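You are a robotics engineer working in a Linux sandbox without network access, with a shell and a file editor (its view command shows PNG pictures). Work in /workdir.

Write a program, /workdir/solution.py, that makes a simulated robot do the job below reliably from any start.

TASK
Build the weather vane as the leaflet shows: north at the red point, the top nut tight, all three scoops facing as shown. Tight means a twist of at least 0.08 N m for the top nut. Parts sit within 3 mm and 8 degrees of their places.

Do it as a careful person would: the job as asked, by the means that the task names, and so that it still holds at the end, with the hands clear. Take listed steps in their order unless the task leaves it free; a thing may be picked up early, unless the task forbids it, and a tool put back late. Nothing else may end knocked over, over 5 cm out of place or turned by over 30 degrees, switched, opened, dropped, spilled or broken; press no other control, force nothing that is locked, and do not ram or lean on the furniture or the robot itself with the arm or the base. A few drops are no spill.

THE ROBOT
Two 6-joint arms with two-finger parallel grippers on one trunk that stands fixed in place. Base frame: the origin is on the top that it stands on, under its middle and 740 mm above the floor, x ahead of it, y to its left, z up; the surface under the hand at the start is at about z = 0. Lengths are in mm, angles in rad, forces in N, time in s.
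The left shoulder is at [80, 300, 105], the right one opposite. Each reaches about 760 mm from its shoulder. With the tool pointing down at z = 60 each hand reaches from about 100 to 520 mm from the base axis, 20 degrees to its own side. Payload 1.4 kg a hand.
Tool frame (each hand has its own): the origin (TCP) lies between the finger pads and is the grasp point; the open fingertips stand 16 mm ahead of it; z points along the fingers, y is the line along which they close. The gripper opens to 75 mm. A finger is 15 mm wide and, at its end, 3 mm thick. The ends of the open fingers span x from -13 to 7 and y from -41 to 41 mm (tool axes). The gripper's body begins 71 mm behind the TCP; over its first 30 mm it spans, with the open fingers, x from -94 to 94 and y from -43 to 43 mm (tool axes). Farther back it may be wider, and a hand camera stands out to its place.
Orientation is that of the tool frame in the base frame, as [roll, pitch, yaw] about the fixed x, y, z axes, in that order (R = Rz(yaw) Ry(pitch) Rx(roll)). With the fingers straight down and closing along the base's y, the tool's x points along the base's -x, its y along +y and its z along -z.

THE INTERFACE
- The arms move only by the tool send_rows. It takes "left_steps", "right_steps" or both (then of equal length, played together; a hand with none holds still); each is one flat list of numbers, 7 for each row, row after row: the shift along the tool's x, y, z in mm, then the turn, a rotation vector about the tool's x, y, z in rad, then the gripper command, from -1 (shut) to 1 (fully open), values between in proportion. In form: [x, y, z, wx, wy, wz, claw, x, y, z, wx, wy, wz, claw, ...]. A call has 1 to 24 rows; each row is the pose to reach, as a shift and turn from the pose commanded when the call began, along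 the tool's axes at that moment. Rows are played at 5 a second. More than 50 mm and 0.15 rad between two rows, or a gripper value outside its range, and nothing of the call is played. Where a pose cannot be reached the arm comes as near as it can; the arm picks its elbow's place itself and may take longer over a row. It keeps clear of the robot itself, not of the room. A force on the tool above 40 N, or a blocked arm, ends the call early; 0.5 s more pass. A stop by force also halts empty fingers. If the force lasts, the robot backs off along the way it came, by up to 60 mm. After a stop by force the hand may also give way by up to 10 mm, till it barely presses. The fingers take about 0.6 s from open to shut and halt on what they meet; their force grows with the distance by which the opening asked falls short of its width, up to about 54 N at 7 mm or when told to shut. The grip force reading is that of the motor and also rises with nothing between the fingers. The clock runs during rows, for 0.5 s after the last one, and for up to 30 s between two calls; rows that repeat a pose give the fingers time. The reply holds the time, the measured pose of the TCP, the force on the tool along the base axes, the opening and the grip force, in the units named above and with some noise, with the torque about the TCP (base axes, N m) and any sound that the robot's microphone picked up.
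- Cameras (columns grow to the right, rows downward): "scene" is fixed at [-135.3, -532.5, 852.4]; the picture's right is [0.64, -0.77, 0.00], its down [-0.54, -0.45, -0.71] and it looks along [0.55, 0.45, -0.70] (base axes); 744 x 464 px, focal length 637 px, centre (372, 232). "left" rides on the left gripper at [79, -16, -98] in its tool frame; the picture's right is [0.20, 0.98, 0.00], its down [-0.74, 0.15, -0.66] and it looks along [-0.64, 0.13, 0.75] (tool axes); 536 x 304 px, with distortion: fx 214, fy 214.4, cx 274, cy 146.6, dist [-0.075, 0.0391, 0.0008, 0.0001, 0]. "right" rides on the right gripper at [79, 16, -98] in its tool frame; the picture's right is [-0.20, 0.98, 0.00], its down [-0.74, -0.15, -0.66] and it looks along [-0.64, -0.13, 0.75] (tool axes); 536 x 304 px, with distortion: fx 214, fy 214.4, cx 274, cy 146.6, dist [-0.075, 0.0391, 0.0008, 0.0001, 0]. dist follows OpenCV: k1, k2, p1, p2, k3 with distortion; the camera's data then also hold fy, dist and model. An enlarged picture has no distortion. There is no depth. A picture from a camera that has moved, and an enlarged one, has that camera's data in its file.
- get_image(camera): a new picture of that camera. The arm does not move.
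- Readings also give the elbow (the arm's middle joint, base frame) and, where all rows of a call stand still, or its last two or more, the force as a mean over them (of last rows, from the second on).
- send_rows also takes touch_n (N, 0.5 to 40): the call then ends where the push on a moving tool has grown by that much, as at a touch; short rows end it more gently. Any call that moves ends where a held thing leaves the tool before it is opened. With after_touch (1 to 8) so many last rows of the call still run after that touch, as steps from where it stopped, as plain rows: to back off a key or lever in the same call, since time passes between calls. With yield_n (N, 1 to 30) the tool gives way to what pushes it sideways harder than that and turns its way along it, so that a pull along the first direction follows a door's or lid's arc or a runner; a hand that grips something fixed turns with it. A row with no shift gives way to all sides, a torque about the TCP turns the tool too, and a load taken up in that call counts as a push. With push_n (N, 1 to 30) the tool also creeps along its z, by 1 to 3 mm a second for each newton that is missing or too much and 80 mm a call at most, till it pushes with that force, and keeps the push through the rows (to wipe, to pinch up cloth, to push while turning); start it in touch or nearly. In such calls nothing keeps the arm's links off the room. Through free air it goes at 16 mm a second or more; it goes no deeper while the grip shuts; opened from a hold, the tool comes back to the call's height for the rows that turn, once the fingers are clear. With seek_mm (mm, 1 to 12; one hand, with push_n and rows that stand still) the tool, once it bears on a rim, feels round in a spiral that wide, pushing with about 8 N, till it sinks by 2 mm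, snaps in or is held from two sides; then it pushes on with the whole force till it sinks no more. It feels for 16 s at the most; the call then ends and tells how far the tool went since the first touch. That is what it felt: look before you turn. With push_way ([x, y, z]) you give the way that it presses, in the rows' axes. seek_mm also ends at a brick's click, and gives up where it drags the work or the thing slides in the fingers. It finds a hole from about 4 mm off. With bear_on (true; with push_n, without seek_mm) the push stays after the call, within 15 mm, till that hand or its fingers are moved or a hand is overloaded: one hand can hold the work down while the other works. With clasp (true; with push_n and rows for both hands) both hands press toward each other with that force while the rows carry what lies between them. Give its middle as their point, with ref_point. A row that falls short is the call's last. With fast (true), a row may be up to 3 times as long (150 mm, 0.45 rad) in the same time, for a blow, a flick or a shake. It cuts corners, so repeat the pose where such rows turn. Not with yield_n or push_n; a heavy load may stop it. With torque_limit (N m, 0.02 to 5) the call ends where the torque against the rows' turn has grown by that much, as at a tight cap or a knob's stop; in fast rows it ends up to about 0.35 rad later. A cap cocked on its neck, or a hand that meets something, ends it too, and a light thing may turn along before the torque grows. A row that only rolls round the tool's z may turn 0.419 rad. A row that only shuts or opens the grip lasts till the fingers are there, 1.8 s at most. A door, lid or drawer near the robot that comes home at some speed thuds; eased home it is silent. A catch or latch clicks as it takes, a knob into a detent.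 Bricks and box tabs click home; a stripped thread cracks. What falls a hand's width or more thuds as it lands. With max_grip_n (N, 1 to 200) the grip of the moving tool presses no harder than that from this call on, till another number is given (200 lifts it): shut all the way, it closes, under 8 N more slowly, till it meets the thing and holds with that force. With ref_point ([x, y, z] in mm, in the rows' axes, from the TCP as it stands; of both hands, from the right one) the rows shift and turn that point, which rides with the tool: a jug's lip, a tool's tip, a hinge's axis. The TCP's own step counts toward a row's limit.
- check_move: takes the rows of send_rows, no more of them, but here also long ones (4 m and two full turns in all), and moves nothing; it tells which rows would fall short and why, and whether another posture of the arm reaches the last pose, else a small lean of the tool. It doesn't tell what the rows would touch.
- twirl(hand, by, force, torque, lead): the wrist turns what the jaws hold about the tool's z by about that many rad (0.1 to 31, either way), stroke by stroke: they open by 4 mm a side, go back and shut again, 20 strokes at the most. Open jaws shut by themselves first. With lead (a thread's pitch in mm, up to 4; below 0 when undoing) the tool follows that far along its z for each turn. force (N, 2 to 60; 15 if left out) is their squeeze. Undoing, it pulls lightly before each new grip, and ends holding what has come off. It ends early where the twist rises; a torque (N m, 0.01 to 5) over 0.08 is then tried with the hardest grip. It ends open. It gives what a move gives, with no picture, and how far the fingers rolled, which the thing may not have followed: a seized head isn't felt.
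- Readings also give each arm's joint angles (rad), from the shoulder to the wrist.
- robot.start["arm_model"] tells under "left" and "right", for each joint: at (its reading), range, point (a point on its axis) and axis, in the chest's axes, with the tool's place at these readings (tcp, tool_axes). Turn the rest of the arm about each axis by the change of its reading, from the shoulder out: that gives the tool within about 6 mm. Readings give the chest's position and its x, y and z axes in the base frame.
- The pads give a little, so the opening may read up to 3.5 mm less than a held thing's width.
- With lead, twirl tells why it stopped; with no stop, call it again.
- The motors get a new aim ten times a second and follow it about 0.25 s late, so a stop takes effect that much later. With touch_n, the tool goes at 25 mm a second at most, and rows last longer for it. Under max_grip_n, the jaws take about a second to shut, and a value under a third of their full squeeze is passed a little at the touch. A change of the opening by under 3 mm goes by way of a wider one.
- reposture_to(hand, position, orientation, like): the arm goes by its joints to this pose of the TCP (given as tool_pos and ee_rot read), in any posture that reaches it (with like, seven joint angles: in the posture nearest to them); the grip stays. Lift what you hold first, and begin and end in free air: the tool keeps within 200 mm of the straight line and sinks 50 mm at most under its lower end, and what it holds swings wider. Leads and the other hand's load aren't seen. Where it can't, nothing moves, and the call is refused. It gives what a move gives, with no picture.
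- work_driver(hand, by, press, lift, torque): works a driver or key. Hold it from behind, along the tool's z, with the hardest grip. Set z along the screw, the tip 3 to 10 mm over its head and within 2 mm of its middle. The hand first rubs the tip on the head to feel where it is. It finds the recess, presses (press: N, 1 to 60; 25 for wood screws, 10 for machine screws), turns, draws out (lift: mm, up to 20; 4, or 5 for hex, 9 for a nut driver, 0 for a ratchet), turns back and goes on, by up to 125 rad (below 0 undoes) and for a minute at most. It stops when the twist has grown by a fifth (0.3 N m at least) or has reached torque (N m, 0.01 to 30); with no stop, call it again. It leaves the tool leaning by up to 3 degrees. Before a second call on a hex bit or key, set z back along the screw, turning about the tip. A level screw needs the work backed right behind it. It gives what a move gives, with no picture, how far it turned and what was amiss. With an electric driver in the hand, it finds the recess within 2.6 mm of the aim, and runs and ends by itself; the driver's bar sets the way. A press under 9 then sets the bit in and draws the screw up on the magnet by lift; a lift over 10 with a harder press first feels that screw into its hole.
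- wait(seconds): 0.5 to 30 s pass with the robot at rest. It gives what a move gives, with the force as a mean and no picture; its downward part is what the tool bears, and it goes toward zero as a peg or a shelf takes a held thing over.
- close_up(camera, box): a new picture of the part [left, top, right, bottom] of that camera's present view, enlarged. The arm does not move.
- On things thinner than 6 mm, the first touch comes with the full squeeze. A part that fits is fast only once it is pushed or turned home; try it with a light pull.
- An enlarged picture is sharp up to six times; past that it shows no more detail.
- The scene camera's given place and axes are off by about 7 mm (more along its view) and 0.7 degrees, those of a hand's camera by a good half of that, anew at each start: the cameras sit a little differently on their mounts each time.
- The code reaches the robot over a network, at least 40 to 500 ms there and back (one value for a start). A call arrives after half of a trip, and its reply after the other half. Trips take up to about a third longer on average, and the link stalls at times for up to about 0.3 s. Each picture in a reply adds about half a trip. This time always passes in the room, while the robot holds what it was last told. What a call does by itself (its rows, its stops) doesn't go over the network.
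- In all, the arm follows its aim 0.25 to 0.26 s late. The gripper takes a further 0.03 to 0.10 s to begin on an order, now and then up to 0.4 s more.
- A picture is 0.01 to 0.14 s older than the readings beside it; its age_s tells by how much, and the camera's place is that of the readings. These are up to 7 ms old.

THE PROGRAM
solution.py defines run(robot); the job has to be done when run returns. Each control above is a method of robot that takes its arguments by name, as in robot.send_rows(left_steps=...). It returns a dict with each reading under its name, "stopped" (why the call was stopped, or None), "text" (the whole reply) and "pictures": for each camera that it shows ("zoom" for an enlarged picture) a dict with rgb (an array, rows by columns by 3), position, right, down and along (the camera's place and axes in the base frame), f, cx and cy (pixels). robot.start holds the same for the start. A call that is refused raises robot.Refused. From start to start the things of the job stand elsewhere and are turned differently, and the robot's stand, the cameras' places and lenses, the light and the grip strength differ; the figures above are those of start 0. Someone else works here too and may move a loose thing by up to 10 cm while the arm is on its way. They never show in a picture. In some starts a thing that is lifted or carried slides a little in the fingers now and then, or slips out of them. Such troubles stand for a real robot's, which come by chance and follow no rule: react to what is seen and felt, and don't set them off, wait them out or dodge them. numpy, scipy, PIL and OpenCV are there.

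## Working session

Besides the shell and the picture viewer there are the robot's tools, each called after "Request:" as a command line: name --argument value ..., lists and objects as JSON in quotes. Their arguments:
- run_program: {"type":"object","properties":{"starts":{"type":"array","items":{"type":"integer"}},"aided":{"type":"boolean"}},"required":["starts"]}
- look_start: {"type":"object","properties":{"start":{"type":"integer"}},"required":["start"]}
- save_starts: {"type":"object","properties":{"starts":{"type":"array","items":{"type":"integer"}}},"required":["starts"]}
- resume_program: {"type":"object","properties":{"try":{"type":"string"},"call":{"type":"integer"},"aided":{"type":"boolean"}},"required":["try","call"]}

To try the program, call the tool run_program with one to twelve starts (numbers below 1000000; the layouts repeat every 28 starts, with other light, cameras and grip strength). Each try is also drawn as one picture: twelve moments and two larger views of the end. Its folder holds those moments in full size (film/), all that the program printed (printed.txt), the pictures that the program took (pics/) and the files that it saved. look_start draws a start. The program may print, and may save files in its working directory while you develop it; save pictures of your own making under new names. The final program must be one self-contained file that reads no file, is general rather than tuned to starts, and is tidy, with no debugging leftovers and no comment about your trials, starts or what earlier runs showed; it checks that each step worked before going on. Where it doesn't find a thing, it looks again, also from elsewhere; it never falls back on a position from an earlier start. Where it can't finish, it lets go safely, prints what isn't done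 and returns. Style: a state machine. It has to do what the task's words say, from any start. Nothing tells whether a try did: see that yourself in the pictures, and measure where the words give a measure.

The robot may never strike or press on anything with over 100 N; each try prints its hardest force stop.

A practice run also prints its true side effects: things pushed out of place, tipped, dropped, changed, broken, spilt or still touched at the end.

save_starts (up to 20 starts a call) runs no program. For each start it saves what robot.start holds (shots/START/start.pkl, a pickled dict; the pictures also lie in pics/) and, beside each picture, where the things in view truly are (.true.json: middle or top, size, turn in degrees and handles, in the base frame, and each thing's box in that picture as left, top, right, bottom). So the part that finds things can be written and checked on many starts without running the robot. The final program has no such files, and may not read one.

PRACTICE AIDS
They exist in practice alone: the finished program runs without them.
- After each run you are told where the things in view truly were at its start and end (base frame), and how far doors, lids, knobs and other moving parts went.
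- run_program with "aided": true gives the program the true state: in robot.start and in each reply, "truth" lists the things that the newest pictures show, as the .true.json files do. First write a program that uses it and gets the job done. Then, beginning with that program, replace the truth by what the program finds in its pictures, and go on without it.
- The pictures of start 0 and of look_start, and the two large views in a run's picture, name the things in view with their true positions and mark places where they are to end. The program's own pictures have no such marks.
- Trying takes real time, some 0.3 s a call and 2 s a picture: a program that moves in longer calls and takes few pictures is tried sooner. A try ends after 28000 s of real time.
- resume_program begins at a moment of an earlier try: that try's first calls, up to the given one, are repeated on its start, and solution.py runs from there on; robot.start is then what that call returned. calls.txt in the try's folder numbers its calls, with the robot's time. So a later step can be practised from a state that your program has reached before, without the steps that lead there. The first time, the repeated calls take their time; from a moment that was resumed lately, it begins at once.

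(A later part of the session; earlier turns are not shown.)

```bash
cd /workdir; cat src/f_arm.py src/g_room.py
```

```text
# ---------------------------------------------------------------- moving an arm

class Setback(Exception):
    """A step went wrong; the job may go on after a new look."""


# Spreads of an arm's errors: six joint zeros, the pose of its foot and the pose of its camera.
SPREADS = np.r_[np.array([0.4, 0.5, 1.5, 2, 2, 2.5]) * DEG, 6, 4, 2.5, np.array([0.2, 0.4, 0.2]) * DEG,
                3, 3, 3, np.array([0.2, 0.3, 0.2]) * DEG]
USUAL_ERRORS = np.r_[np.zeros(10), -0.85 * DEG, np.zeros(7)]
JOINT_SPRINGS = np.array([80, 80, 80, 10, 10, 10]) * 1000.0


class Link:
    """The robot and its latest readings, which both arms share."""

    def __init__(self, robot):
        self.robot = robot
        self.note(robot.start)

    def note(self, reply):
        self.readings = reply
        self.poses = {name: pose(reply[f'{name}_tool_pos'],
                                 Rotation.from_euler('xyz', reply[f'{name}_ee_rot']).as_matrix())
                      for name in ('left', 'right')}


class Arm:
    """One arm. Joint angles are as read; poses are true ones unless they are called read."""

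    def __init__(self, link, name):
        self.link, self.name, self.side = link, name, 1 if name == 'left' else -1
        self.aim, self.opening = self.read_pose(), 75.0
        picture = link.robot.start['pictures'][name]
        view = View(picture)
        self.mount, self.lens = inv(self.aim) @ view.pose, (view.f, view.centre + 0.5, view.size)
        self.errors, self.sightings, self.fingers = USUAL_ERRORS.copy(), [], None
        self.held, self.grip = None, np.eye(4)

    def reading(self, what):
        return self.link.readings[f'{self.name}_{what}']

    def read_pose(self):
        return self.link.poses[self.name]

    @property
    def q(self):
        return inverse(self.side, self.read_pose())

    @property
    def tool(self):
        return self.tool_at(self.q)

    def foot(self, errors):
        return shifted(turned_about(np.eye(4), np.array([60, 300 * self.side, 60]), errors[9:12]), errors[6:9])

    def tool_at(self, q, errors=None):
        errors = self.errors if errors is None else errors
        return self.foot(errors) @ forward(self.side, q + errors[:6] + sag(self.side, q))

    def camera(self, errors=None):
        """The camera's pose in the tool's frame."""
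        errors = self.errors if errors is None else errors
        return nudged(self.mount, errors[12:])

    def joints(self, T):
        q = inverse(self.side, inv(self.foot(self.errors)) @ T) - self.errors[:6]
        return q - sag(self.side, q)

    def load(self, opening=None):
        """Balls round the hand and round what it holds, in the tool's frame."""
        balls = hand_balls(self.side, self.reading('grip_width') if opening is None else opening)
        return np.vstack([balls, placed(self.held.shape.filling, self.grip)]) if self.held else balls

    def balls(self, q, load):
        """Centres (n, balls, 3) and radii of the load's balls and then of the links', for joint angles (n, 6)."""
        q = np.atleast_2d(q)
        shoulder, elbow, wrist, cuff, tool = chain(self.side, q + self.errors[:6] + sag(self.side, q))
        links = [wrist + cuff @ [x, 0, -WRIST] for x in (70, 40)]
        links += [wrist + t * (elbow - wrist) for t in (0, 0.2, 0.4, 0.6, 0.8)]
        links += [elbow + t * (shoulder - elbow) for t in (0, 0.2, 0.4, 0.6, 0.8)]
        riding = load[:, :3] @ tool[:, :3, :3].transpose(0, 2, 1) + tool[:, None, :3, 3]
        centres = apply(self.foot(self.errors), np.concatenate([riding, np.stack(links, 1)], 1))
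        return centres, np.r_[load[:, 3], 38, 38, 45, 42, 42, 42, 50, 52, 45, 42, 42, 45]

    def body(self, q=None, load=None):
        """Balls (x, y, z, radius) round the whole arm, at one or more postures."""
        centres, radii = self.balls(self.q if q is None else q, self.load() if load is None else load)
        return np.c_[centres.reshape(-1, 3), np.tile(radii, len(centres))]

    def play(self, read_poses, rest=0, **options):
        """Plays one row for each read pose. Returns why the robot stopped, if it did."""
        read_poses = list(read_poses) + [read_poses[-1]] * rest
        claw = float(np.clip(self.opening / 37.5 - 1, -1, 1))
        for first in range(0, len(read_poses), 24):
            chunk = read_poses[first:first + 24]
            steps = [inv(self.aim) @ T for T in chunk]
            rows = [float(value) for D in steps for value in (*D[:3, 3], *rotvec(D), claw)]
            reply = self.link.robot.send_rows(**{f'{self.name}_steps': rows}, **options)
            self.link.note(reply)
            self.aim = chunk[-1]
            if reply['stopped'] or 'push_n' in options or 'yield_n' in options:
                self.aim = self.read_pose()
                return reply['stopped']
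            if 'out of reach' in reply['text']:
                self.aim = self.read_pose()
                return 'out of reach'
        return None

    def rows(self, route, pace):
        """Read poses along a route of joint angles, eased at both ends, at most pace mm apart."""
        route = np.vstack([inverse(self.side, self.aim), route])
        fine = np.vstack([np.linspace(a, b, 12, endpoint=False) for a, b in zip(route, route[1:])] + [route[-1]])
        poses = forward(self.side, fine)
        shifts = np.linalg.norm(np.diff(poses[:, :3, 3], axis=0), axis=1)
        turns = Rotation.from_matrix(poses[1:, :3, :3] @ poses[:-1, :3, :3].transpose(0, 2, 1)).magnitude()
        clock = np.r_[0, np.cumsum(np.maximum(shifts / pace, turns / min(0.135, pace / 150)) + 1e-9)]
        speeds = np.r_[0.5, np.ones(int(np.ceil(clock[-1])) - 1), 0.5] if clock[-1] > 1 else np.ones(1)
        ticks = np.cumsum(speeds) / speeds.sum() * clock[-1]
        return list(forward(self.side, np.stack([np.interp(ticks, clock, column) for column in fine.T], -1)))

    def follow(self, route, pace=40, rest=0, **options):
        """Goes along a route of joint angles through free air."""
        stopped = self.play(self.rows(route, pace), rest, **options)
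        miss = difference(self.aim, self.read_pose())
        if stopped or norm(miss[:3]) > 20 or norm(miss[3:]) > 6 * DEG:
            self.aim = self.read_pose()
            raise Setback(f'the {self.name} arm was held up ({stopped})')

    def line(self, T):
        """Joint angles along the straight way to a pose."""
        start = self.tool_at(inverse(self.side, self.aim))
        step = difference(T, start)
        count = int(max(norm(step[:3]) / 15, norm(step[3:]) / 0.08)) + 1
        route = self.joints(np.array([nudged(start, step * k / count) for k in range(1, count + 1)]))
        if slack(route).min() < 0:
            raise Setback(f'the {self.name} arm cannot reach that far')
        return route

    def glide(self, T, pace=15, rest=0):
        self.follow(self.line(T), pace, rest)

    def settle(self, T, within=0.8, tries=2):
        """Brings the tool to a pose close by, making up for the friction in the joints."""
        for _ in range(tries):
            miss = difference(T, self.tool)
            if norm(miss[:3]) < within and norm(miss[3:]) < within * DEG:
                break
            self.glide(nudged(self.tool_at(inverse(self.side, self.aim)), 0.7 * miss), 6, 2)

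    def pressing(self, T, point, force):
        """The read pose to command so that the tool, held at T by what it touches at point, pushes with force."""
        q = self.joints(T)
        tools = forward(self.side, q + np.vstack([np.zeros(6), 1e-4 * np.eye(6)]))
        places = tools @ np.r_[apply(inv(T), point), 1]
        torques = (places[1:, :3] - places[0, :3]) @ force / 1e-4
        return forward(self.side, q + torques / JOINT_SPRINGS)

    def set_jaws(self, opening, rest=0, **options):
        self.opening = opening
        self.play([self.aim], rest, **options)

    def blind(self, local):
        """Which points, given in the camera's frame, are out of its picture or behind the open hand."""
        f, centre, size = self.lens
        pixels = local[..., :2] / np.maximum(local[..., 2:], 1) * f + centre
        mask = np.ones(size[::-1], np.uint8)
        mask[14:-40, 20:-20] = 0
        for *place, radius in placed(finger_pair(75), inv(self.camera())):
            spot = np.array(place[:2]) / place[2] * f + centre
            cv2.circle(mask, tuple(spot.astype(int)), int(radius / place[2] * f + 7), 1, -1)
        pixels = np.clip(np.nan_to_num(pixels), 0, size - 1).astype(int)
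        return mask[pixels[..., 1], pixels[..., 0]] > 0

    def look(self, points=None, border=12):
        """A picture of the hand's camera, enlarged round the points if there are any."""
        f, centre, size = self.lens
        if points is None:
            picture = self.link.robot.get_image(camera=self.name)['pictures'][self.name]
        else:
            local = apply(inv(self.tool @ self.camera()), points)
            flat = local[:, :2] / np.maximum(local[:, 2:], 20)
            square = np.minimum(np.sum(flat ** 2, 1, keepdims=True), 2)
            pixels = np.clip(flat * (1 - 0.075 * square + 0.039 * square ** 2) * f + centre, 0, size)
            low, high = pixels.min(0), pixels.max(0)
            half = np.clip(np.max(((high - low) / 2 + border) / size), 0.09, 0.5) * size
            middle = np.clip((low + high) / 2, half, size - half)
            frame = [int(round(value)) for value in (*(middle - half), *(middle + half))]
            picture = self.link.robot.close_up(camera=self.name, box=frame)['pictures']['zoom']
        view = View(picture)
        self.link.poses[self.name] = view.pose @ inv(self.mount)
        view.pose = self.tool @ self.camera()
        return view


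# ---------------------------------------------------------------- the room and ways through it

class Thing:
    def __init__(self, kind, shape, T=None):
        self.kind, self.shape, self.pose = kind, shape, T
        self.info, self.fitted, self.last = stiffness(3, 3 * DEG), False, None

    def note(self, found):
        """Takes over a fit, allowing for the error in the camera's pose."""
        self.pose = found.pose
        self.info = np.linalg.inv(np.linalg.inv(found.info + stiffness(8, 0.3)) + np.linalg.inv(stiffness(1.8, 1.2 * DEG)))
        self.last = self.centre

    @property
    def centre(self):
        return apply(self.pose, self.shape.middle)

    @property
    def corners(self):
        return apply(self.pose, np.vstack(self.shape.corners))


class Cloud:
    """Balls (x, y, z, radius) as an obstacle."""

    def __init__(self, balls):
        sizes = np.ceil(2 * np.log2(np.maximum(balls[:, 3], 4)))
        self.groups = [(cKDTree(balls[sizes == size, :3]), balls[sizes == size, 3].max()) for size in np.unique(sizes)]
        self.low, self.high = (balls[:, :3] - balls[:, 3:]).min(0), (balls[:, :3] + balls[:, 3:]).max(0)

    def gap(self, points, within):
        gap = np.linalg.norm(np.maximum(np.maximum(self.low - points, points - self.high), 0), axis=-1)
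        near = gap < within
        if near.any():
            gap[near] = np.min([tree.query(points[near])[0] - radius for tree, radius in self.groups], 0)
        return gap


TRUNK = Block(box((-250, 55), 116, (0, 800)))
FEET = Block(*(box((-30, 112), (y - 104, y + 104), (0, 8)) for y in (-300, 300)))
BOARD = box((-135, 215), 900, (-BOARD_TOP, 0))
RACKS = Shape([(box((RACK_X - 10, RACK_X + 10), span, (0, RACK_TOP)), 'wood') for span in ((150, 420), (-395, -165))]
              + [(lathe([(4, 0), (4, 20)], 12) + peg, 'wood') for peg in ((-60, 160, 0), (30, 270, 0))])
BYSTANDERS = [np.vstack([box((226, 450), (-80, 475), (-11, -11)), box((335, 450), (-80, 475), (270, 270))]),
              box((-25, 95), (455, 580), (-11, 12)), box((-20, 88), (468, 565), (0, 58))]
HEADROOM = 82.0


class Room:
    """What stands where, and how far an arm keeps from it."""

    def __init__(self, arms):
        self.arms, self.things, self.base = arms, [Thing(kind, SHAPES[kind]) for kind in ORDER], None
        self.fixtures = [Thing('trunk', TRUNK, np.eye(4))]
        self.random = np.random.default_rng(0)

    def set_base(self, T):
        """The racks, the leaflet and the ball's tray stand round the base on and by its board."""
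        self.base = Thing('base', BASE, T)
        self.racks = Thing('racks', RACKS, T)
        self.board = Thing('board', Block(BOARD), T)
        self.fixtures = [self.fixtures[0], Thing('feet', FEET, np.eye(4)), self.base, self.racks, self.board]
        self.fixtures += [Thing('bystander', Block(corners), T) for corners in BYSTANDERS]

    def floor(self, points):
        """Height of the compass disc, the board or the table under points."""
        local = apply(inv(self.board.pose), points)[..., :2]
        board = np.all((local > BOARD.min(0)[:2]) & (local < BOARD.max(0)[:2]), -1)
        disc = np.linalg.norm(points[..., :2] - self.base.pose[:2, 3], axis=-1) < 79
        return BOARD_TOP * board + DISC_TOP * disc

    def other(self, arm):
        return self.arms[arm is self.arms[0]]

    def obstacles(self, arm=None, but=()):
        """All that stands about, and the second arm if the first is named."""
        held = [a.held for a in self.arms]
        found = [t for t in self.fixtures + self.things if t.pose is not None and t not in held and t not in but]
        return found + ([self.bulk(self.other(arm).body())] if arm else [])

    @staticmethod
    def bulk(balls):
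        return Thing('arm', Cloud(balls + [0, 0, 0, 10]), np.eye(4))

    @staticmethod
    def gaps(centres, radii, obstacles, within=30):
        """Least distance from the obstacles and from the table of each set of balls."""
        gap = np.minimum((centres[..., 2] - radii).min(1), within)
        low, high = (centres - radii[:, None]).min((0, 1)), (centres + radii[:, None]).max((0, 1))
        for thing in obstacles:
            if isinstance(thing.shape, Block):
                outside = np.maximum(np.maximum(low - thing.centre, thing.centre - high), 0)
                if norm(outside) > norm(thing.shape.half) + within:
                    continue
            gap = np.minimum(gap, (thing.shape.gap(apply(inv(thing.pose), centres), radii + within) - radii).min(1))
        return gap

    def clearance(self, arm, q, load, obstacles, within=30):
        """How far the arm, in each posture, keeps from the obstacles and its hand from its own links."""
        if not len(q):
            return np.zeros(0)
        centres, radii = arm.balls(q, load)
        hand, sizes = centres[:, :len(load):3], radii[:len(load):3]
        foot = np.maximum(np.linalg.norm(hand[..., :2] - [60, 300 * arm.side], axis=-1) - 62, hand[..., 2] - 165)
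        upper = np.linalg.norm(hand[:, :, None] - centres[:, None, -5:], axis=-1).min(2) - 55
        return np.minimum(self.gaps(centres, radii, obstacles, within), (np.minimum(foot, upper) - sizes).min(1))

    def route(self, arm, goal, margin=16):
        """Joint angles that take an arm to a posture, high above the loose things and clear of the rest."""
        start, load, obstacles = inverse(arm.side, arm.aim), arm.load(), self.obstacles(arm)
        levers = np.array([380, 400, 330, 220, 170, 110])

        def measures(q):
            centres, radii = arm.balls(q, load)
            return np.c_[self.clearance(arm, q, load, obstacles, margin + 2), (centres[..., 2] - radii).min(1)]

        ends = measures(np.array([start, goal])) - [1.5, 3]

        def free(vias):
            points = np.vstack([start, *vias, goal])
            way = np.r_[0, np.cumsum(np.linalg.norm(np.diff(points, axis=0) * levers, axis=1) + 1e-6)]
            for spacing in (110, 18):
                at = np.arange(spacing / 2, way[-1], spacing)
                if len(at):
                    q = np.stack([np.interp(at, way, column) for column in points.T], -1)
                    ramp = np.minimum(ends[0] + np.outer(at, [0.08, 0.25]), ends[1] + np.outer(way[-1] - at, [0.08, 0.25]))
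                    if np.any(measures(q) < np.minimum(ramp, [margin, HEADROOM])):
                        return False
            return True

        def raised(q, by):
            return np.clip(q + by * np.array([0, -1, -0.3, 0.3, 0, 0]), REACH_LOW, REACH_HIGH)

        def length(vias):
            return np.linalg.norm(np.diff(np.vstack([start, *vias, goal]), axis=0) * levers, axis=1).sum()

        options = [[]] + [[raised((start + goal) / 2, by)] for by in (0.1, 0.2, 0.35, 0.5, 0.7)]
        options += [[raised(start, a), raised(goal, b)] for a in (0.1, 0.25, 0.5, 0.8) for b in (0.1, 0.25, 0.5, 0.8)]
        for spread in np.linspace(0.1, 0.7, 160):
            vias = [q + self.random.normal(0, spread, 6) * [0.8, 0.6, 0.8, 0.8, 0.6, 0.6] for q in (start, goal)]
            options.append([raised(q, self.random.uniform(0, spread)) for q in vias])
        for vias in sorted(options, key=length):
            if free(vias):
                return np.vstack([*vias, goal])
        return None

    def travel(self, arm, goal, pace=45, rest=0):
        """Takes an arm to a posture; the second arm makes way if it has to."""
        route = self.route(arm, goal)
        if route is None and not self.is_parked(self.other(arm)):
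            self.park(self.other(arm))
            route = self.route(arm, goal)
        if route is None:
            raise Setback(f'no free way for the {arm.name} arm')
        arm.follow(route, pace, rest)

    @staticmethod
    def parking(arm):
        return np.array([0.45 * arm.side, -0.35, 1.6, 1.1, 0, 0])

    def is_parked(self, arm):
        return np.abs(arm.q - self.parking(arm)).max() < 0.1

    def park(self, arm):
        route = self.route(arm, self.parking(arm))
        if route is None:
            raise Setback(f'no free way for the {arm.name} arm')
        arm.follow(route)

    def make_way(self, arm, postures, load):
        """Parks the second arm if it is near the postures that an arm is going to take."""
        other = self.other(arm)
        if self.gaps(*arm.balls(postures, load), [self.bulk(other.body())]).min() < 18 and not self.is_parked(other):
            self.park(other)

    def screen(self, view, but=()):
        """Tells a view what may block its sight."""
        things = [t for t in self.obstacles(but=but) if isinstance(t.shape, Shape)]
        view.blockers = [(t.shape, t.pose, 0.5) for t in things]
        view.blockers += [(a.held.shape, a.tool @ a.grip, 0.5) for a in self.arms if a.held and a.held not in but]
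        view.balls = np.vstack([a.body(load=hand_balls(a.side, a.reading('grip_width'))) for a in self.arms])
        view.balls = view.balls[np.linalg.norm(view.balls[:, :3] - view.eye, axis=1) > view.balls[:, 3] + 3]
        return view

    def viewpoint(self, arm, points, eyes, costs, busy=None, margin=20, taste=None, subject=()):
        """The posture that puts an arm's camera at the cheapest of the eyes from which the points are in sight.

        busy are the balls of the second arm where it is going to be; taste gives the cost of postures;
        the things of the subject do not count as hiding the points.
        """
        count, camera = len(eyes), arm.camera()
        aslant = np.c_[self.random.uniform(-0.6, 0.6, count), self.random.uniform(-0.45, -0.1, count), np.ones(count)]
        sight = unit(points.mean(0) - eyes)
        across = np.cross(Z, sight) + self.random.normal(0, 0.8, (count, 3))

        def triad(first, second):
            third = unit(np.cross(first, second))
            return np.stack([first, np.cross(third, first), third], -1)

        tools = np.tile(np.eye(4), (count, 1, 1))
        tools[:, :3, :3] = triad(sight, across) @ triad(unit(aslant) @ camera[:3, :3].T, Y).transpose(0, 2, 1)
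        tools[:, :3, 3] = eyes - tools[:, :3, :3] @ camera[:3, 3]
        q = arm.joints(tools)
        load = arm.load(75)
        good = comfort(q) > 0.02
        if any(thing.pose is None for thing in self.things):
            good &= (tools[:, 2, :3] @ load[::4, :3].T - load[::4, 3]).min(1) + tools[:, 2, 3] > HEADROOM + 10
        q, tools, eyes = q[good], tools[good], eyes[good]
        blind = arm.blind((points - eyes[:, None]) @ (tools[:, :3, :3] @ camera[:3, :3]))
        plain = costs[good] + 0.12 * np.linalg.norm(q - arm.q, axis=1) + (taste(q) if taste else 0)
        order = np.argsort(plain + 4 * blind.mean(1))
        busy = self.other(arm).body() if busy is None else busy
        obstacles = self.obstacles() + [self.bulk(busy)]
        solid = [t for t in self.obstacles(but=subject) if isinstance(t.shape, Shape)]
        best, best_cost, tried = None, np.inf, 0
        for first in range(0, min(len(order), 1200), 30):
            batch = order[first:first + 30]
            if tried > 80 or plain[batch[0]] + 4 * blind[batch[0]].mean() > best_cost:
                break
            batch = batch[self.clearance(arm, q[batch], load[-45:], obstacles, margin + 1) > margin]
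            for i in batch[self.clearance(arm, q[batch], load, obstacles, margin + 1) > margin]:
                hidden, tried = blind[i] | behind_balls(busy, eyes[i], points), tried + 1
                for thing in solid:
                    back = inv(thing.pose)
                    hidden |= thing.shape.hides(apply(back, eyes[i]), apply(back, points), -0.5)
                if plain[i] + 4 * hidden.mean() < best_cost:
                    best, best_cost = q[i], plain[i] + 4 * hidden.mean()
        return best

    def visit(self, arm, *wishes, **more):
        """Takes an arm, with open fingers, to a viewpoint. Returns whether there is one."""
        q = self.viewpoint(arm, *wishes, **more)
        if q is not None:
            arm.opening = 75
            self.travel(arm, q, rest=2)
        return q is not None

    def around(self, point, distances, elevations, count=6000):
        """Eyes round a point, with their bearings, their elevations and their distances."""
        bearing = self.random.uniform(-np.pi, np.pi, count)
        elevation, distance = self.random.uniform(*elevations, count), self.random.uniform(*distances, count)
        ways = np.c_[np.cos(bearing) * np.cos(elevation), np.sin(bearing) * np.cos(elevation), np.sin(elevation)]
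        return point + ways * distance[:, None], bearing, elevation, distance
```

```bash
cd /workdir; cat src/h_cal.py src/i_find.py
```

```text
# ---------------------------------------------------------------- finding the base and calibrating on it

def whitener(info, shift, turn):
    """Turns the misfit of a pose into units of its spread, which is at least shift and turn."""
    spread = np.linalg.inv(info + stiffness(50, 0.5)) + np.linalg.inv(stiffness(shift, turn))
    return np.linalg.cholesky(np.linalg.inv(spread)).T


def sight_fingers(room, arm):
    """Measures where an arm's camera sits by looking at its open fingers."""
    shape = finger_shape(arm.reading('grip_width'))
    view = arm.look(apply(arm.tool, box((-10, 10), 90, (-25, 16))), 20)
    view.pose = arm.mount
    found = fit(shape, np.eye(4), [view], stiffness(3, 0.3 * DEG), (8, 5, 3, 2))
    if found.score > 0.45:
        arm.fingers = inv(arm.mount) @ found.pose, whitener(found.info + stiffness(9, 0.3 * DEG), 0.6, 1)


def fit_base(view, guesses, reach):
    """The base as one view shows it, wherever that puts it."""
    best = Fit(guesses[0])
    for start in slide(BASE, guesses, view, reach, 3, 2.0):
        found = fit(BASE, start.pose, [view], stiffness(15, 4 * DEG), (10, 6, 3, 1.5, 1.2))
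        best = max(best, found, key=lambda f: f.score)
        if best.score > 0.6:
            break
    return best


def redness(view, points):
    colours = view.sample(view.log, view.project(points)[None])[0]
    return float(np.median(colours @ CONTRAST['red']))


def search_base(view):
    """Looks for the base all over the space in front of the robot, and for the red point on it."""
    found = []
    for x, y in itertools.product((230, 330, 430), range(-200, 301, 100)):
        guesses = [upright((x, y, BOARD_TOP), yaw * DEG) for yaw in range(-40, 41, 10)]
        if view.sees(apply(guesses[0], ring(60, DISC_TOP, 8))).all():
            found += slide(BASE, guesses, view, 65, 1, 3.0)
    best = Fit(np.eye(4))
    for start in sorted(found, key=lambda f: -f.score)[:3]:
        sizes = [shifted(start.pose, (start.pose[:3, 3] - view.eye) * share) for share in (-0.06, 0, 0.06)]
        best = max(best, fit_base(view, sizes, 15), key=lambda f: f.score)
    ways = [best.pose @ upright((0, 0, 0), k * np.pi / 2) for k in range(4)]
    reds = np.array([redness(view, apply(T, box((20, 32), 6, (DISC_TOP, DISC_TOP)))) for T in ways])
    if best.score < 0.42 or reds.max() < np.median(reds) + 0.15:
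        return None
    return Fit(ways[reds.argmax()], best.score, best.info)


def note_base(arm, view, found):
    arm.sightings.append((arm.q, inv(view.pose) @ found.pose, whitener(found.info, 0.3, 0.12 * DEG)))


def calibrate(room, base):
    """Fits the errors of both arms, and the place of the base, to all that the cameras have seen."""
    def misfits(values):
        place, out = upright((*values[:2], BOARD_TOP), values[2]), []
        for arm, scaled in zip(room.arms, values[3:].reshape(2, -1)):
            errors = USUAL_ERRORS + SPREADS * scaled
            camera = arm.camera(errors)
            out.append(scaled)
            if arm.fingers:
                out.append(arm.fingers[1] @ difference(camera @ arm.fingers[0], np.eye(4)))
            if arm.sightings:
                q, seen, weights = (np.array(column) for column in zip(*arm.sightings))
                T = arm.tool_at(q, errors) @ camera @ seen
                turns = Rotation.from_matrix(T[:, :3, :3] @ place[:3, :3].T).as_rotvec()
                out.append(np.einsum('nij,nj->ni', weights, np.c_[T[:, :3, 3] - place[:3, 3], turns]).ravel())
        return np.concatenate(out)

    start = np.concatenate([base[:2, 3], [azimuth(base[:3, 0])]] + [(a.errors - USUAL_ERRORS) / SPREADS for a in room.arms])
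    values = least_squares(misfits, start, loss='soft_l1', f_scale=2, max_nfev=25, ftol=1e-3).x
    for arm, scaled in zip(room.arms, values[3:].reshape(2, -1)):
        arm.errors = USUAL_ERRORS + SPREADS * scaled
    room.set_base(upright((*values[:2], BOARD_TOP), values[2]))


def find_base(room):
    """Raises both arms and looks down from one place after another until the base is found."""
    for arm in room.arms:
        room.park(arm)
        sight_fingers(room, arm)
    room.fixtures.append(Thing('unknown', Block(np.vstack([box((150, 900), 1600, (0, 175)), box((600, 900), 1600, (0, 300))])), np.eye(4)))
    for attempt, y in enumerate((60, 30, 200, -120, 100, 0)):
        arm, middle = room.arms[attempt % 2], np.array([300, y, 30.0])
        eyes, _, elevation, _ = room.around(middle, (340, 420), (45 * DEG, 80 * DEG))
        if room.visit(arm, middle + grid(200, 300), eyes, -elevation, margin=25):
            view = room.screen(arm.look())
            found = search_base(view)
            if found:
                note_base(arm, view, found)
                return calibrate(room, found.pose)
    raise Setback('the base was not found')


def learn_arm(room, arm, count=6):
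    """Looks at the base in postures that differ as much as they can, to learn the arm's errors."""
    tried = [q for q, _, _ in arm.sightings]

    def sameness(q):
        return -np.min([np.linalg.norm((q - old) * [1, 1, 1, 1, 0.8, 0.6], axis=1) for old in tried or [arm.q]], 0)

    for _ in range(2 * count):
        if len(arm.sightings) >= count:
            return
        base = room.base.pose
        points = apply(base, np.vstack([ring(80, DISC_TOP + 1, 12), [[0, 0, MAST_TOP + 1]]]))
        eyes, _, _, distance = room.around(base[:3, 3] + 50 * Z, (210, 330), (20 * DEG, 70 * DEG))
        sure = len(arm.sightings) > 1
        if not room.visit(arm, points, eyes, distance / 400, margin=22 if sure else 29, taste=sameness if sure else None):
            continue
        tried.append(arm.q)
        view = room.screen(arm.look(points, 10 if sure else 30), [room.base])
        turns = (0,) if sure else (-5 * DEG, 0, 5 * DEG)
        sight = base[:3, 3] - view.eye
        guesses = [shifted(turned_about(base, base[:3, 3], unit(sight) * turn), sight * share)
                   for turn in turns for share in ((0,) if sure else (-0.04, 0, 0.04))]
        found = fit_base(view, guesses, 15 if sure else 45)
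        note('base', arm.name, round(found.score, 2), difference(found.pose, base) * [1, 1, 1, 57, 57, 57])
        if found.score > 0.42:
            note_base(arm, view, found)
            calibrate(room, base)
    if len(arm.sightings) < 3:
        raise Setback(f'the {arm.name} camera does not find the base')


# ---------------------------------------------------------------- finding the loose parts

# The colours of the parts against grey, as log(red / green) and log(blue / green).
HUES = {'scoop': (0.62, -0.6), 'nut': (-0.34, 0.48), 'north': (0.75, -0.06), 'south': (-0.26, 0.41),
        'east': (0.2, -0.98), 'west': (-0.43, -0.31)}
NEAREST, FARTHEST, WIDEST = 110.0, 630.0, 600.0


# The ways in which a part may stand or lie: pitch, roll, period and step of its yaw in degrees, and how odd it is.
RESTS = {'scoop': [(-75, 0, 360, 15, 0), (-54, 0, 360, 15, 0), (-105, 0, 360, 15, 0), (0, 0, 360, 15, 0),
                   (90, 0, 360, 15, 0.03), (-40, -70, 360, 20, 0.03), (-40, 70, 360, 20, 0.03)],
         'sleeve': [(0, 0, 1, 1, 0), (90, 0, 180, 7.5, 0)],
         'nut': [(0, 0, 1, 1, 0), (180, 0, 1, 1, 0.04), (90, 0, 360, 20, 0.04)],
         'arrow': [(0, 0, 360, 5, 0), (180, 0, 360, 5, 0.04), (0, 90, 360, 5, 0.04), (0, -90, 360, 5, 0.04)],
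         'wheel': [(0, 0, 120, 5, 0), (180, 0, 120, 5, 0.15)],
         **dict.fromkeys(SIGNS, [(0, 0, 180, 12, 0), (90, 0, 360, 10, 0.02), (55, 0, 360, 15, 0.06),
                                 (0, 90, 360, 12, 0.08), (0, 180, 180, 12, 0.1)])}


@functools.cache
def turns_of(rest):
    pitch, roll, period, step, _ = rest
    return [rot(Z * yaw * DEG) @ rot(Y * pitch * DEG) @ rot(X * roll * DEG) for yaw in np.arange(0, period, step)]


def laid(shape, turn, place):
    """The pose of a shape, so turned, that has its middle above a place and its lowest point level with it."""
    corners = np.vstack(shape.corners) @ turn.T
    return pose(place - np.r_[(turn @ shape.middle)[:2], corners[:, 2].min()], turn)


def hue_match(view, kind):
    """Which pixels have a part's colour."""
    if kind not in view.layers:
        chroma = view.log[..., ::2] - view.log[..., 1:2]
        plain = np.abs(chroma).max(2) < 0.25
        chroma = chroma - (np.median(chroma[plain], 0) if plain.mean() > 0.1 else 0)
        hue = np.array(HUES[kind])
        along = chroma @ hue / (hue @ hue)
        view.layers[kind] = (along > 0.5) & (np.abs(chroma @ [-hue[1], hue[0]]) / (hue @ hue) < 0.33 * along)
    return view.layers[kind]


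def silhouette(view, shape, T):
    mask = np.zeros(view.known.shape, np.uint8)
    for corners in shape.corners:
        pixels = np.clip(view.project(apply(T, corners)), -5000, 5000).round().astype(np.int32)
        cv2.fillConvexPoly(mask, cv2.convexHull(pixels), 1)
    return mask > 0


def colour_share(view, kind, T):
    """How much of what is in sight of a part, at this pose, has its colour."""
    points = apply(T, SHAPES[kind].core)
    pixels = view.project(points[view.sees(points)]).round().astype(int)
    if not len(pixels):
        return 0.0
    if kind in HUES:
        return float(hue_match(view, kind)[pixels[:, 1], pixels[:, 0]].mean())
    colours = view.log[pixels[:, 1], pixels[:, 0]]
    lightness = colours.mean(1) - np.median(view.log)
    return float(np.mean((np.ptp(colours, axis=1) < 0.35) & (lightness < -0.2 if kind == 'arrow' else lightness > -0.7)))


def overflow(view, kind, T):
    """How much of the part's colour lies just outside its outline at this pose."""
    if kind not in HUES:
        return 0.0
    outside = cv2.distanceTransform((~silhouette(view, SHAPES[kind], T)).astype(np.uint8), cv2.DIST_L2, 3)
    outside *= (T[:3, 3] - view.eye) @ view.pose[:3, 2] / view.f
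    rim = (outside > 1.5) & (outside < 5) & ~view.known
    return float(hue_match(view, kind)[rim].mean()) if rim.any() else 0.0


def mask_known(room, view, things, rest=False):
    """Marks the pixels that show these things; with rest, also those that show the arms or lie beyond the table."""
    width, height = view.size
    pixels = np.stack(np.meshgrid(np.arange(1, width, 3), np.arange(1, height, 3)), -1)
    points = view.on_level(pixels.reshape(-1, 2), BOARD_TOP)
    known = np.zeros(len(points), bool)
    if rest:
        known |= (points[:, 0] < NEAREST - 40) | (points[:, 0] > FARTHEST + 40)
        known |= np.abs(points[:, 1] - room.board.pose[1, 3]) > WIDEST + 30
        known |= behind_balls(view.balls + [0, 0, 0, 2.5], view.eye, points)
    for thing in things:
        back = inv(thing.pose)
        known |= thing.shape.hides(apply(back, view.eye), apply(back, points), 3)
    known = cv2.morphologyEx(known.reshape(pixels.shape[:2]).astype(np.uint8), cv2.MORPH_CLOSE, np.ones((3, 3)))
    view.known |= cv2.dilate(cv2.resize(known, (width, height), interpolation=cv2.INTER_NEAREST), np.ones((5, 5))) > 0
    view.layers = {}


def coloured_leads(view, kind):
    """Places where a patch of a part's colour lies."""
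    patches = cv2.morphologyEx((hue_match(view, kind) & ~view.known).astype(np.uint8), cv2.MORPH_CLOSE, np.ones((5, 5)))
    _, _, stats, middles = cv2.connectedComponentsWithStats(patches)
    places = view.on_level(middles[1:], 28)
    areas = stats[1:, cv2.CC_STAT_AREA] * ((places - view.eye) @ view.pose[:3, 2] / view.f) ** 2
    return [places[i] for i in np.argsort(-areas) if 110 < areas[i] < 6000][:4]


def plain_leads(room, view, kind, fallen):
    """Places where the outline of a part without colour suits the edges that nothing else explains."""
    edges = np.max([view.edges(1.0, 0, sector) for sector in range(0, 8, 2)], 0) > 0.45
    points = view.on_level(np.argwhere(edges)[:, ::-1], 20)
    local = np.abs(apply(inv(room.board.pose), points) - room.board.shape.middle) - room.board.shape.half
    points = points[(np.abs(local[:, :2].max(1)) > 10) & (np.linalg.norm(points - view.eye, axis=1) < 600)]
    cells, counts = np.unique(np.round(points[:, :2] / 80), axis=0, return_counts=True)
    found, shape = [], SHAPES[kind]
    turns = [turn for rest in RESTS[kind] if fallen or not rest[4] for turn in turns_of(rest)]
    for cell in 80 * cells[np.argsort(-counts)[:min(8, np.sum(counts > 25))]]:
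        place = np.r_[cell, room.floor(np.r_[cell, 0])]
        found += slide(shape, [laid(shape, turn, place) for turn in turns], view, 52, 1, 2.0, True)
    places = []
    for lead in sorted(found, key=lambda f: -f.score):
        place = apply(lead.pose, shape.middle)
        if lead.score > 0.33 and all(norm(place - other) > 25 for other in places):
            places.append(place)
    return places[:2]


def in_rack(room, T):
    """Whether a part stands upright in a slot of the racks."""
    return T[2, 2] > 0.96 and abs(apply(inv(room.racks.pose), T[:3, 3])[0] - RACK_X) < 11 and \
        room.racks.shape.gap(apply(inv(room.racks.pose), np.r_[T[:2, 3], BOARD_TOP + RACK_TOP][None]), 10)[0] < 2


def at_rest(room, shape, T, eye):
    """T moved along the line of sight until the part lies on what is under it, and what that tells of its pose."""
    standing = shape is SHAPES['scoop'] and T[2, 2] > 0.9
    if standing:
        T = pose(T[:3, 3], swing(T[:3, 2], Z) @ T[:3, :3])
    sight, plugged = unit(apply(T, shape.middle) - eye), in_rack(room, T)
    for _ in range(2):
        corners = apply(T, np.vstack(shape.corners))
        T = shifted(T, sight * (corners[:, 2] - room.floor(corners) - RACK_FLOOR * plugged).min() / max(-sight[2], 0.3))
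    propped = np.ptp([room.floor(corners + 8 * way) for way in (X, -X, Y, -Y)]) > 0
    propped |= min(t.shape.gap(apply(inv(t.pose), corners), 10).min() for t in (room.racks, room.base)) < 8
    height, tilt = (2.5, 3) if plugged or standing else (6, 8) if propped else (1.5, 1.5)
    if shape is SHAPES['scoop'] and not standing:
        height, tilt = max(height, 2.5), 20
    return T, stiffness((8, 8, height), np.array([tilt, tilt, 15]) * DEG)


def stem_seen(view, T):
    """From 1 where a scoop's stem shows at this pose, by 0 where it would be hidden, to -1 where it is lacking."""
    points = apply(T, np.linspace([STEM_BACK, 0, STEM_END + 1], [STEM_BACK, 0, -20], 18))
    aside = np.linalg.norm(np.cross(unit(points - view.eye), T[:3, 3] - view.eye), axis=1) > 21
    pixels = view.project(points[aside & view.sees(points)]).round().astype(int)
    return float(np.sum(2 * hue_match(view, 'scoop')[pixels[:, 1], pixels[:, 0]] - 1) / len(points))


def overlap(room, shape, T):
    """How much of a part, at this pose, would be inside the racks, the base or another part."""
    points = apply(T, shape.skin[::9])
    points = points[points[:, 2] > BOARD_TOP + RACK_TOP] if in_rack(room, T) else points
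    solids = [t for t in room.obstacles() if isinstance(t.shape, Shape) and t.shape is not SHAPES['scoop']]
    return float(np.mean(np.min([Block.gap(t.shape, apply(inv(t.pose), points), 0) for t in solids], 0) < -2))


def identify(room, view, kind, place, reach):
    """The best fit of a part, in whatever way it lies, near a place in a view."""
    shape, fits = SHAPES[kind], []

    def attempt(start, oddness, tries):
        anchor, prior = at_rest(room, shape, start, view.eye)
        found = best_fit(shape, [anchor], [view], prior, tries=tries, reaches=(5, 3, 1.5, 1))
        found.info = found.info + prior
        merit = found.score * min(1, found.share / 0.45) + (0.3 * stem_seen(view, found.pose) if kind == 'scoop' else 0)
        merit -= oddness + 0.6 * overflow(view, kind, found.pose) + overlap(room, shape, found.pose)
        fits.append((merit - 0.01 * abs(difference(found.pose, anchor)[2]), oddness, found))
        fits.sort(key=lambda entry: -entry[0])

    for rest in RESTS[kind]:
        starts = [laid(shape, turn, np.r_[place[:2], room.floor(place)]) for turn in turns_of(rest)]
        middle = apply(starts[0], shape.middle)
        starts = [shifted(T, view.on_level(view.project(place), middle[2]) - middle) for T in starts]
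        for start in slide(shape, starts, view, reach, 2 if rest[4] else 3, 1.5, True):
            attempt(start.pose, rest[4], 0 if rest[4] else 2)
    if not fits:
        return Fit(np.eye(4))
    if kind == 'scoop':
        for T in [found.pose for _, _, found in fits[:3]]:
            spins = [T @ pose(turn=rot(X * spin * DEG)) for spin in range(0, 360, 5)]
            shown = np.array([stem_seen(view, P) for P in spins])
            attempt(spins[np.argmax(shown + (np.roll(shown, 1) + np.roll(shown, -1)) / 2)], 0, 3)
    attempt(fits[0][2].pose, fits[0][1], 10)
    return fits[0][2]


def follow_lead(room, arm, thing, place, reach):
    """Enlarges the picture round a place, and takes the thing to be there if that bears it out."""
    size = 2 * norm(thing.shape.half) + reach
    thing.pose = None
    view = room.screen(arm.look(place + box(size, size, 1.6 * thing.shape.half[2]), 0))
    mask_known(room, view, [t for t in room.obstacles() if t in room.things])
    found = identify(room, view, thing.kind, place, reach)
    show('lead ' + thing.kind, view, [(thing.shape, found.pose)], found, upright(place))
    clear = found.score > 0.36 if thing.kind in HUES else found.score > 0.45 and found.least > 0.33
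    if (clear and found.share > 0.33 and colour_share(view, thing.kind, found.pose) > 0.55
            and overflow(view, thing.kind, found.pose) < 0.17 and overlap(room, thing.shape, found.pose) < 0.15):
        thing.note(found)
    return thing.pose is not None


def search_picture(room, arm, fallen):
    """Takes a picture and follows up all that may be a missing part in it."""
    view = room.screen(arm.look())
    show('survey', view, [])
    mask_known(room, view, room.obstacles(but=[room.board, room.racks]), True)
    for kind in (*HUES, 'arrow', 'wheel', 'sleeve'):
        if kind == 'arrow':
            mask_known(room, view, [room.racks])
        for thing in [t for t in room.things if t.kind == kind and t.pose is None]:
            leads = coloured_leads(view, kind) if kind in HUES else plain_leads(room, view, kind, fallen)
            if not any(follow_lead(room, arm, thing, place, 28) for place in leads):
                break
            mask_known(room, view, [thing])
    return view


def survey(room, wanted, fallen, near=None):
    """Looks over the whole table, beginning near a place, until the wanted things are found."""
    ys = room.board.pose[1, 3] + np.linspace(30 - WIDEST, WIDEST - 30, 24)
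    unseen = np.array([(x, y, 25) for x in np.linspace(NEAREST + 20, FARTHEST - 30, 10) for y in ys])
    unseen = unseen[room.gaps(unseen[:, None], np.zeros(1), room.obstacles(but=[room.board, room.racks])) > 12]
    for _ in range(12):
        if not len(unseen) or all(thing.pose is not None for thing in wanted):
            return
        close = np.linalg.norm(unseen[:, None] - unseen, axis=2) < 190
        best = close.sum(1).argmax() if near is None else np.linalg.norm(unseen - near, axis=1).argmin()
        patch, middle, near = unseen[close[best]], unseen[best], None
        arm = room.arms[int(middle[1] + room.random.uniform(-60, 60) < 0)]
        if not room.is_parked(room.other(arm)):
            room.park(room.other(arm))
        eyes, _, elevation, distance = room.around(patch.mean(0), (260, 400), (45 * DEG, 85 * DEG))
        costs = np.abs(distance - 340) / 300 + np.abs(elevation - 65 * DEG) + room.random.uniform(0, 0.3, len(eyes))
        done = np.linalg.norm(unseen - middle, axis=1) < 60
        if room.visit(arm, patch, eyes, costs, margin=22):
            view = search_picture(room, arm, fallen)
            rays = unseen - view.eye
            done |= view.sees(unseen, 25) & (np.linalg.norm(rays, axis=1) < 520) & (unit(rays)[:, 2] < -0.6)
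        unseen = unseen[~done]


def inspect(room, thing):
    """Looks at a loose part from close by; if it is not there, it counts as missing."""
    centre, size = thing.centre, norm(thing.shape.half)
    points = thinned(thing.corners, 12) + 3 * Z
    for arm in sorted(room.arms, key=lambda a: norm(centre[:2] - [60, 300 * a.side])):
        eyes, _, elevation, distance = room.around(centre, (150 + size / 2, 300), (30 * DEG, 80 * DEG))
        flat = np.abs(unit(eyes - centre) @ thing.pose[:3, 0]) < 0.4
        costs = distance / 200 + np.abs(elevation - 55 * DEG) + flat * (thing.kind in (*SIGNS, 'scoop'))
        if room.visit(arm, points, eyes, costs, margin=18, subject=[thing]):
            return follow_lead(room, arm, thing, centre, 24)
    return True
```

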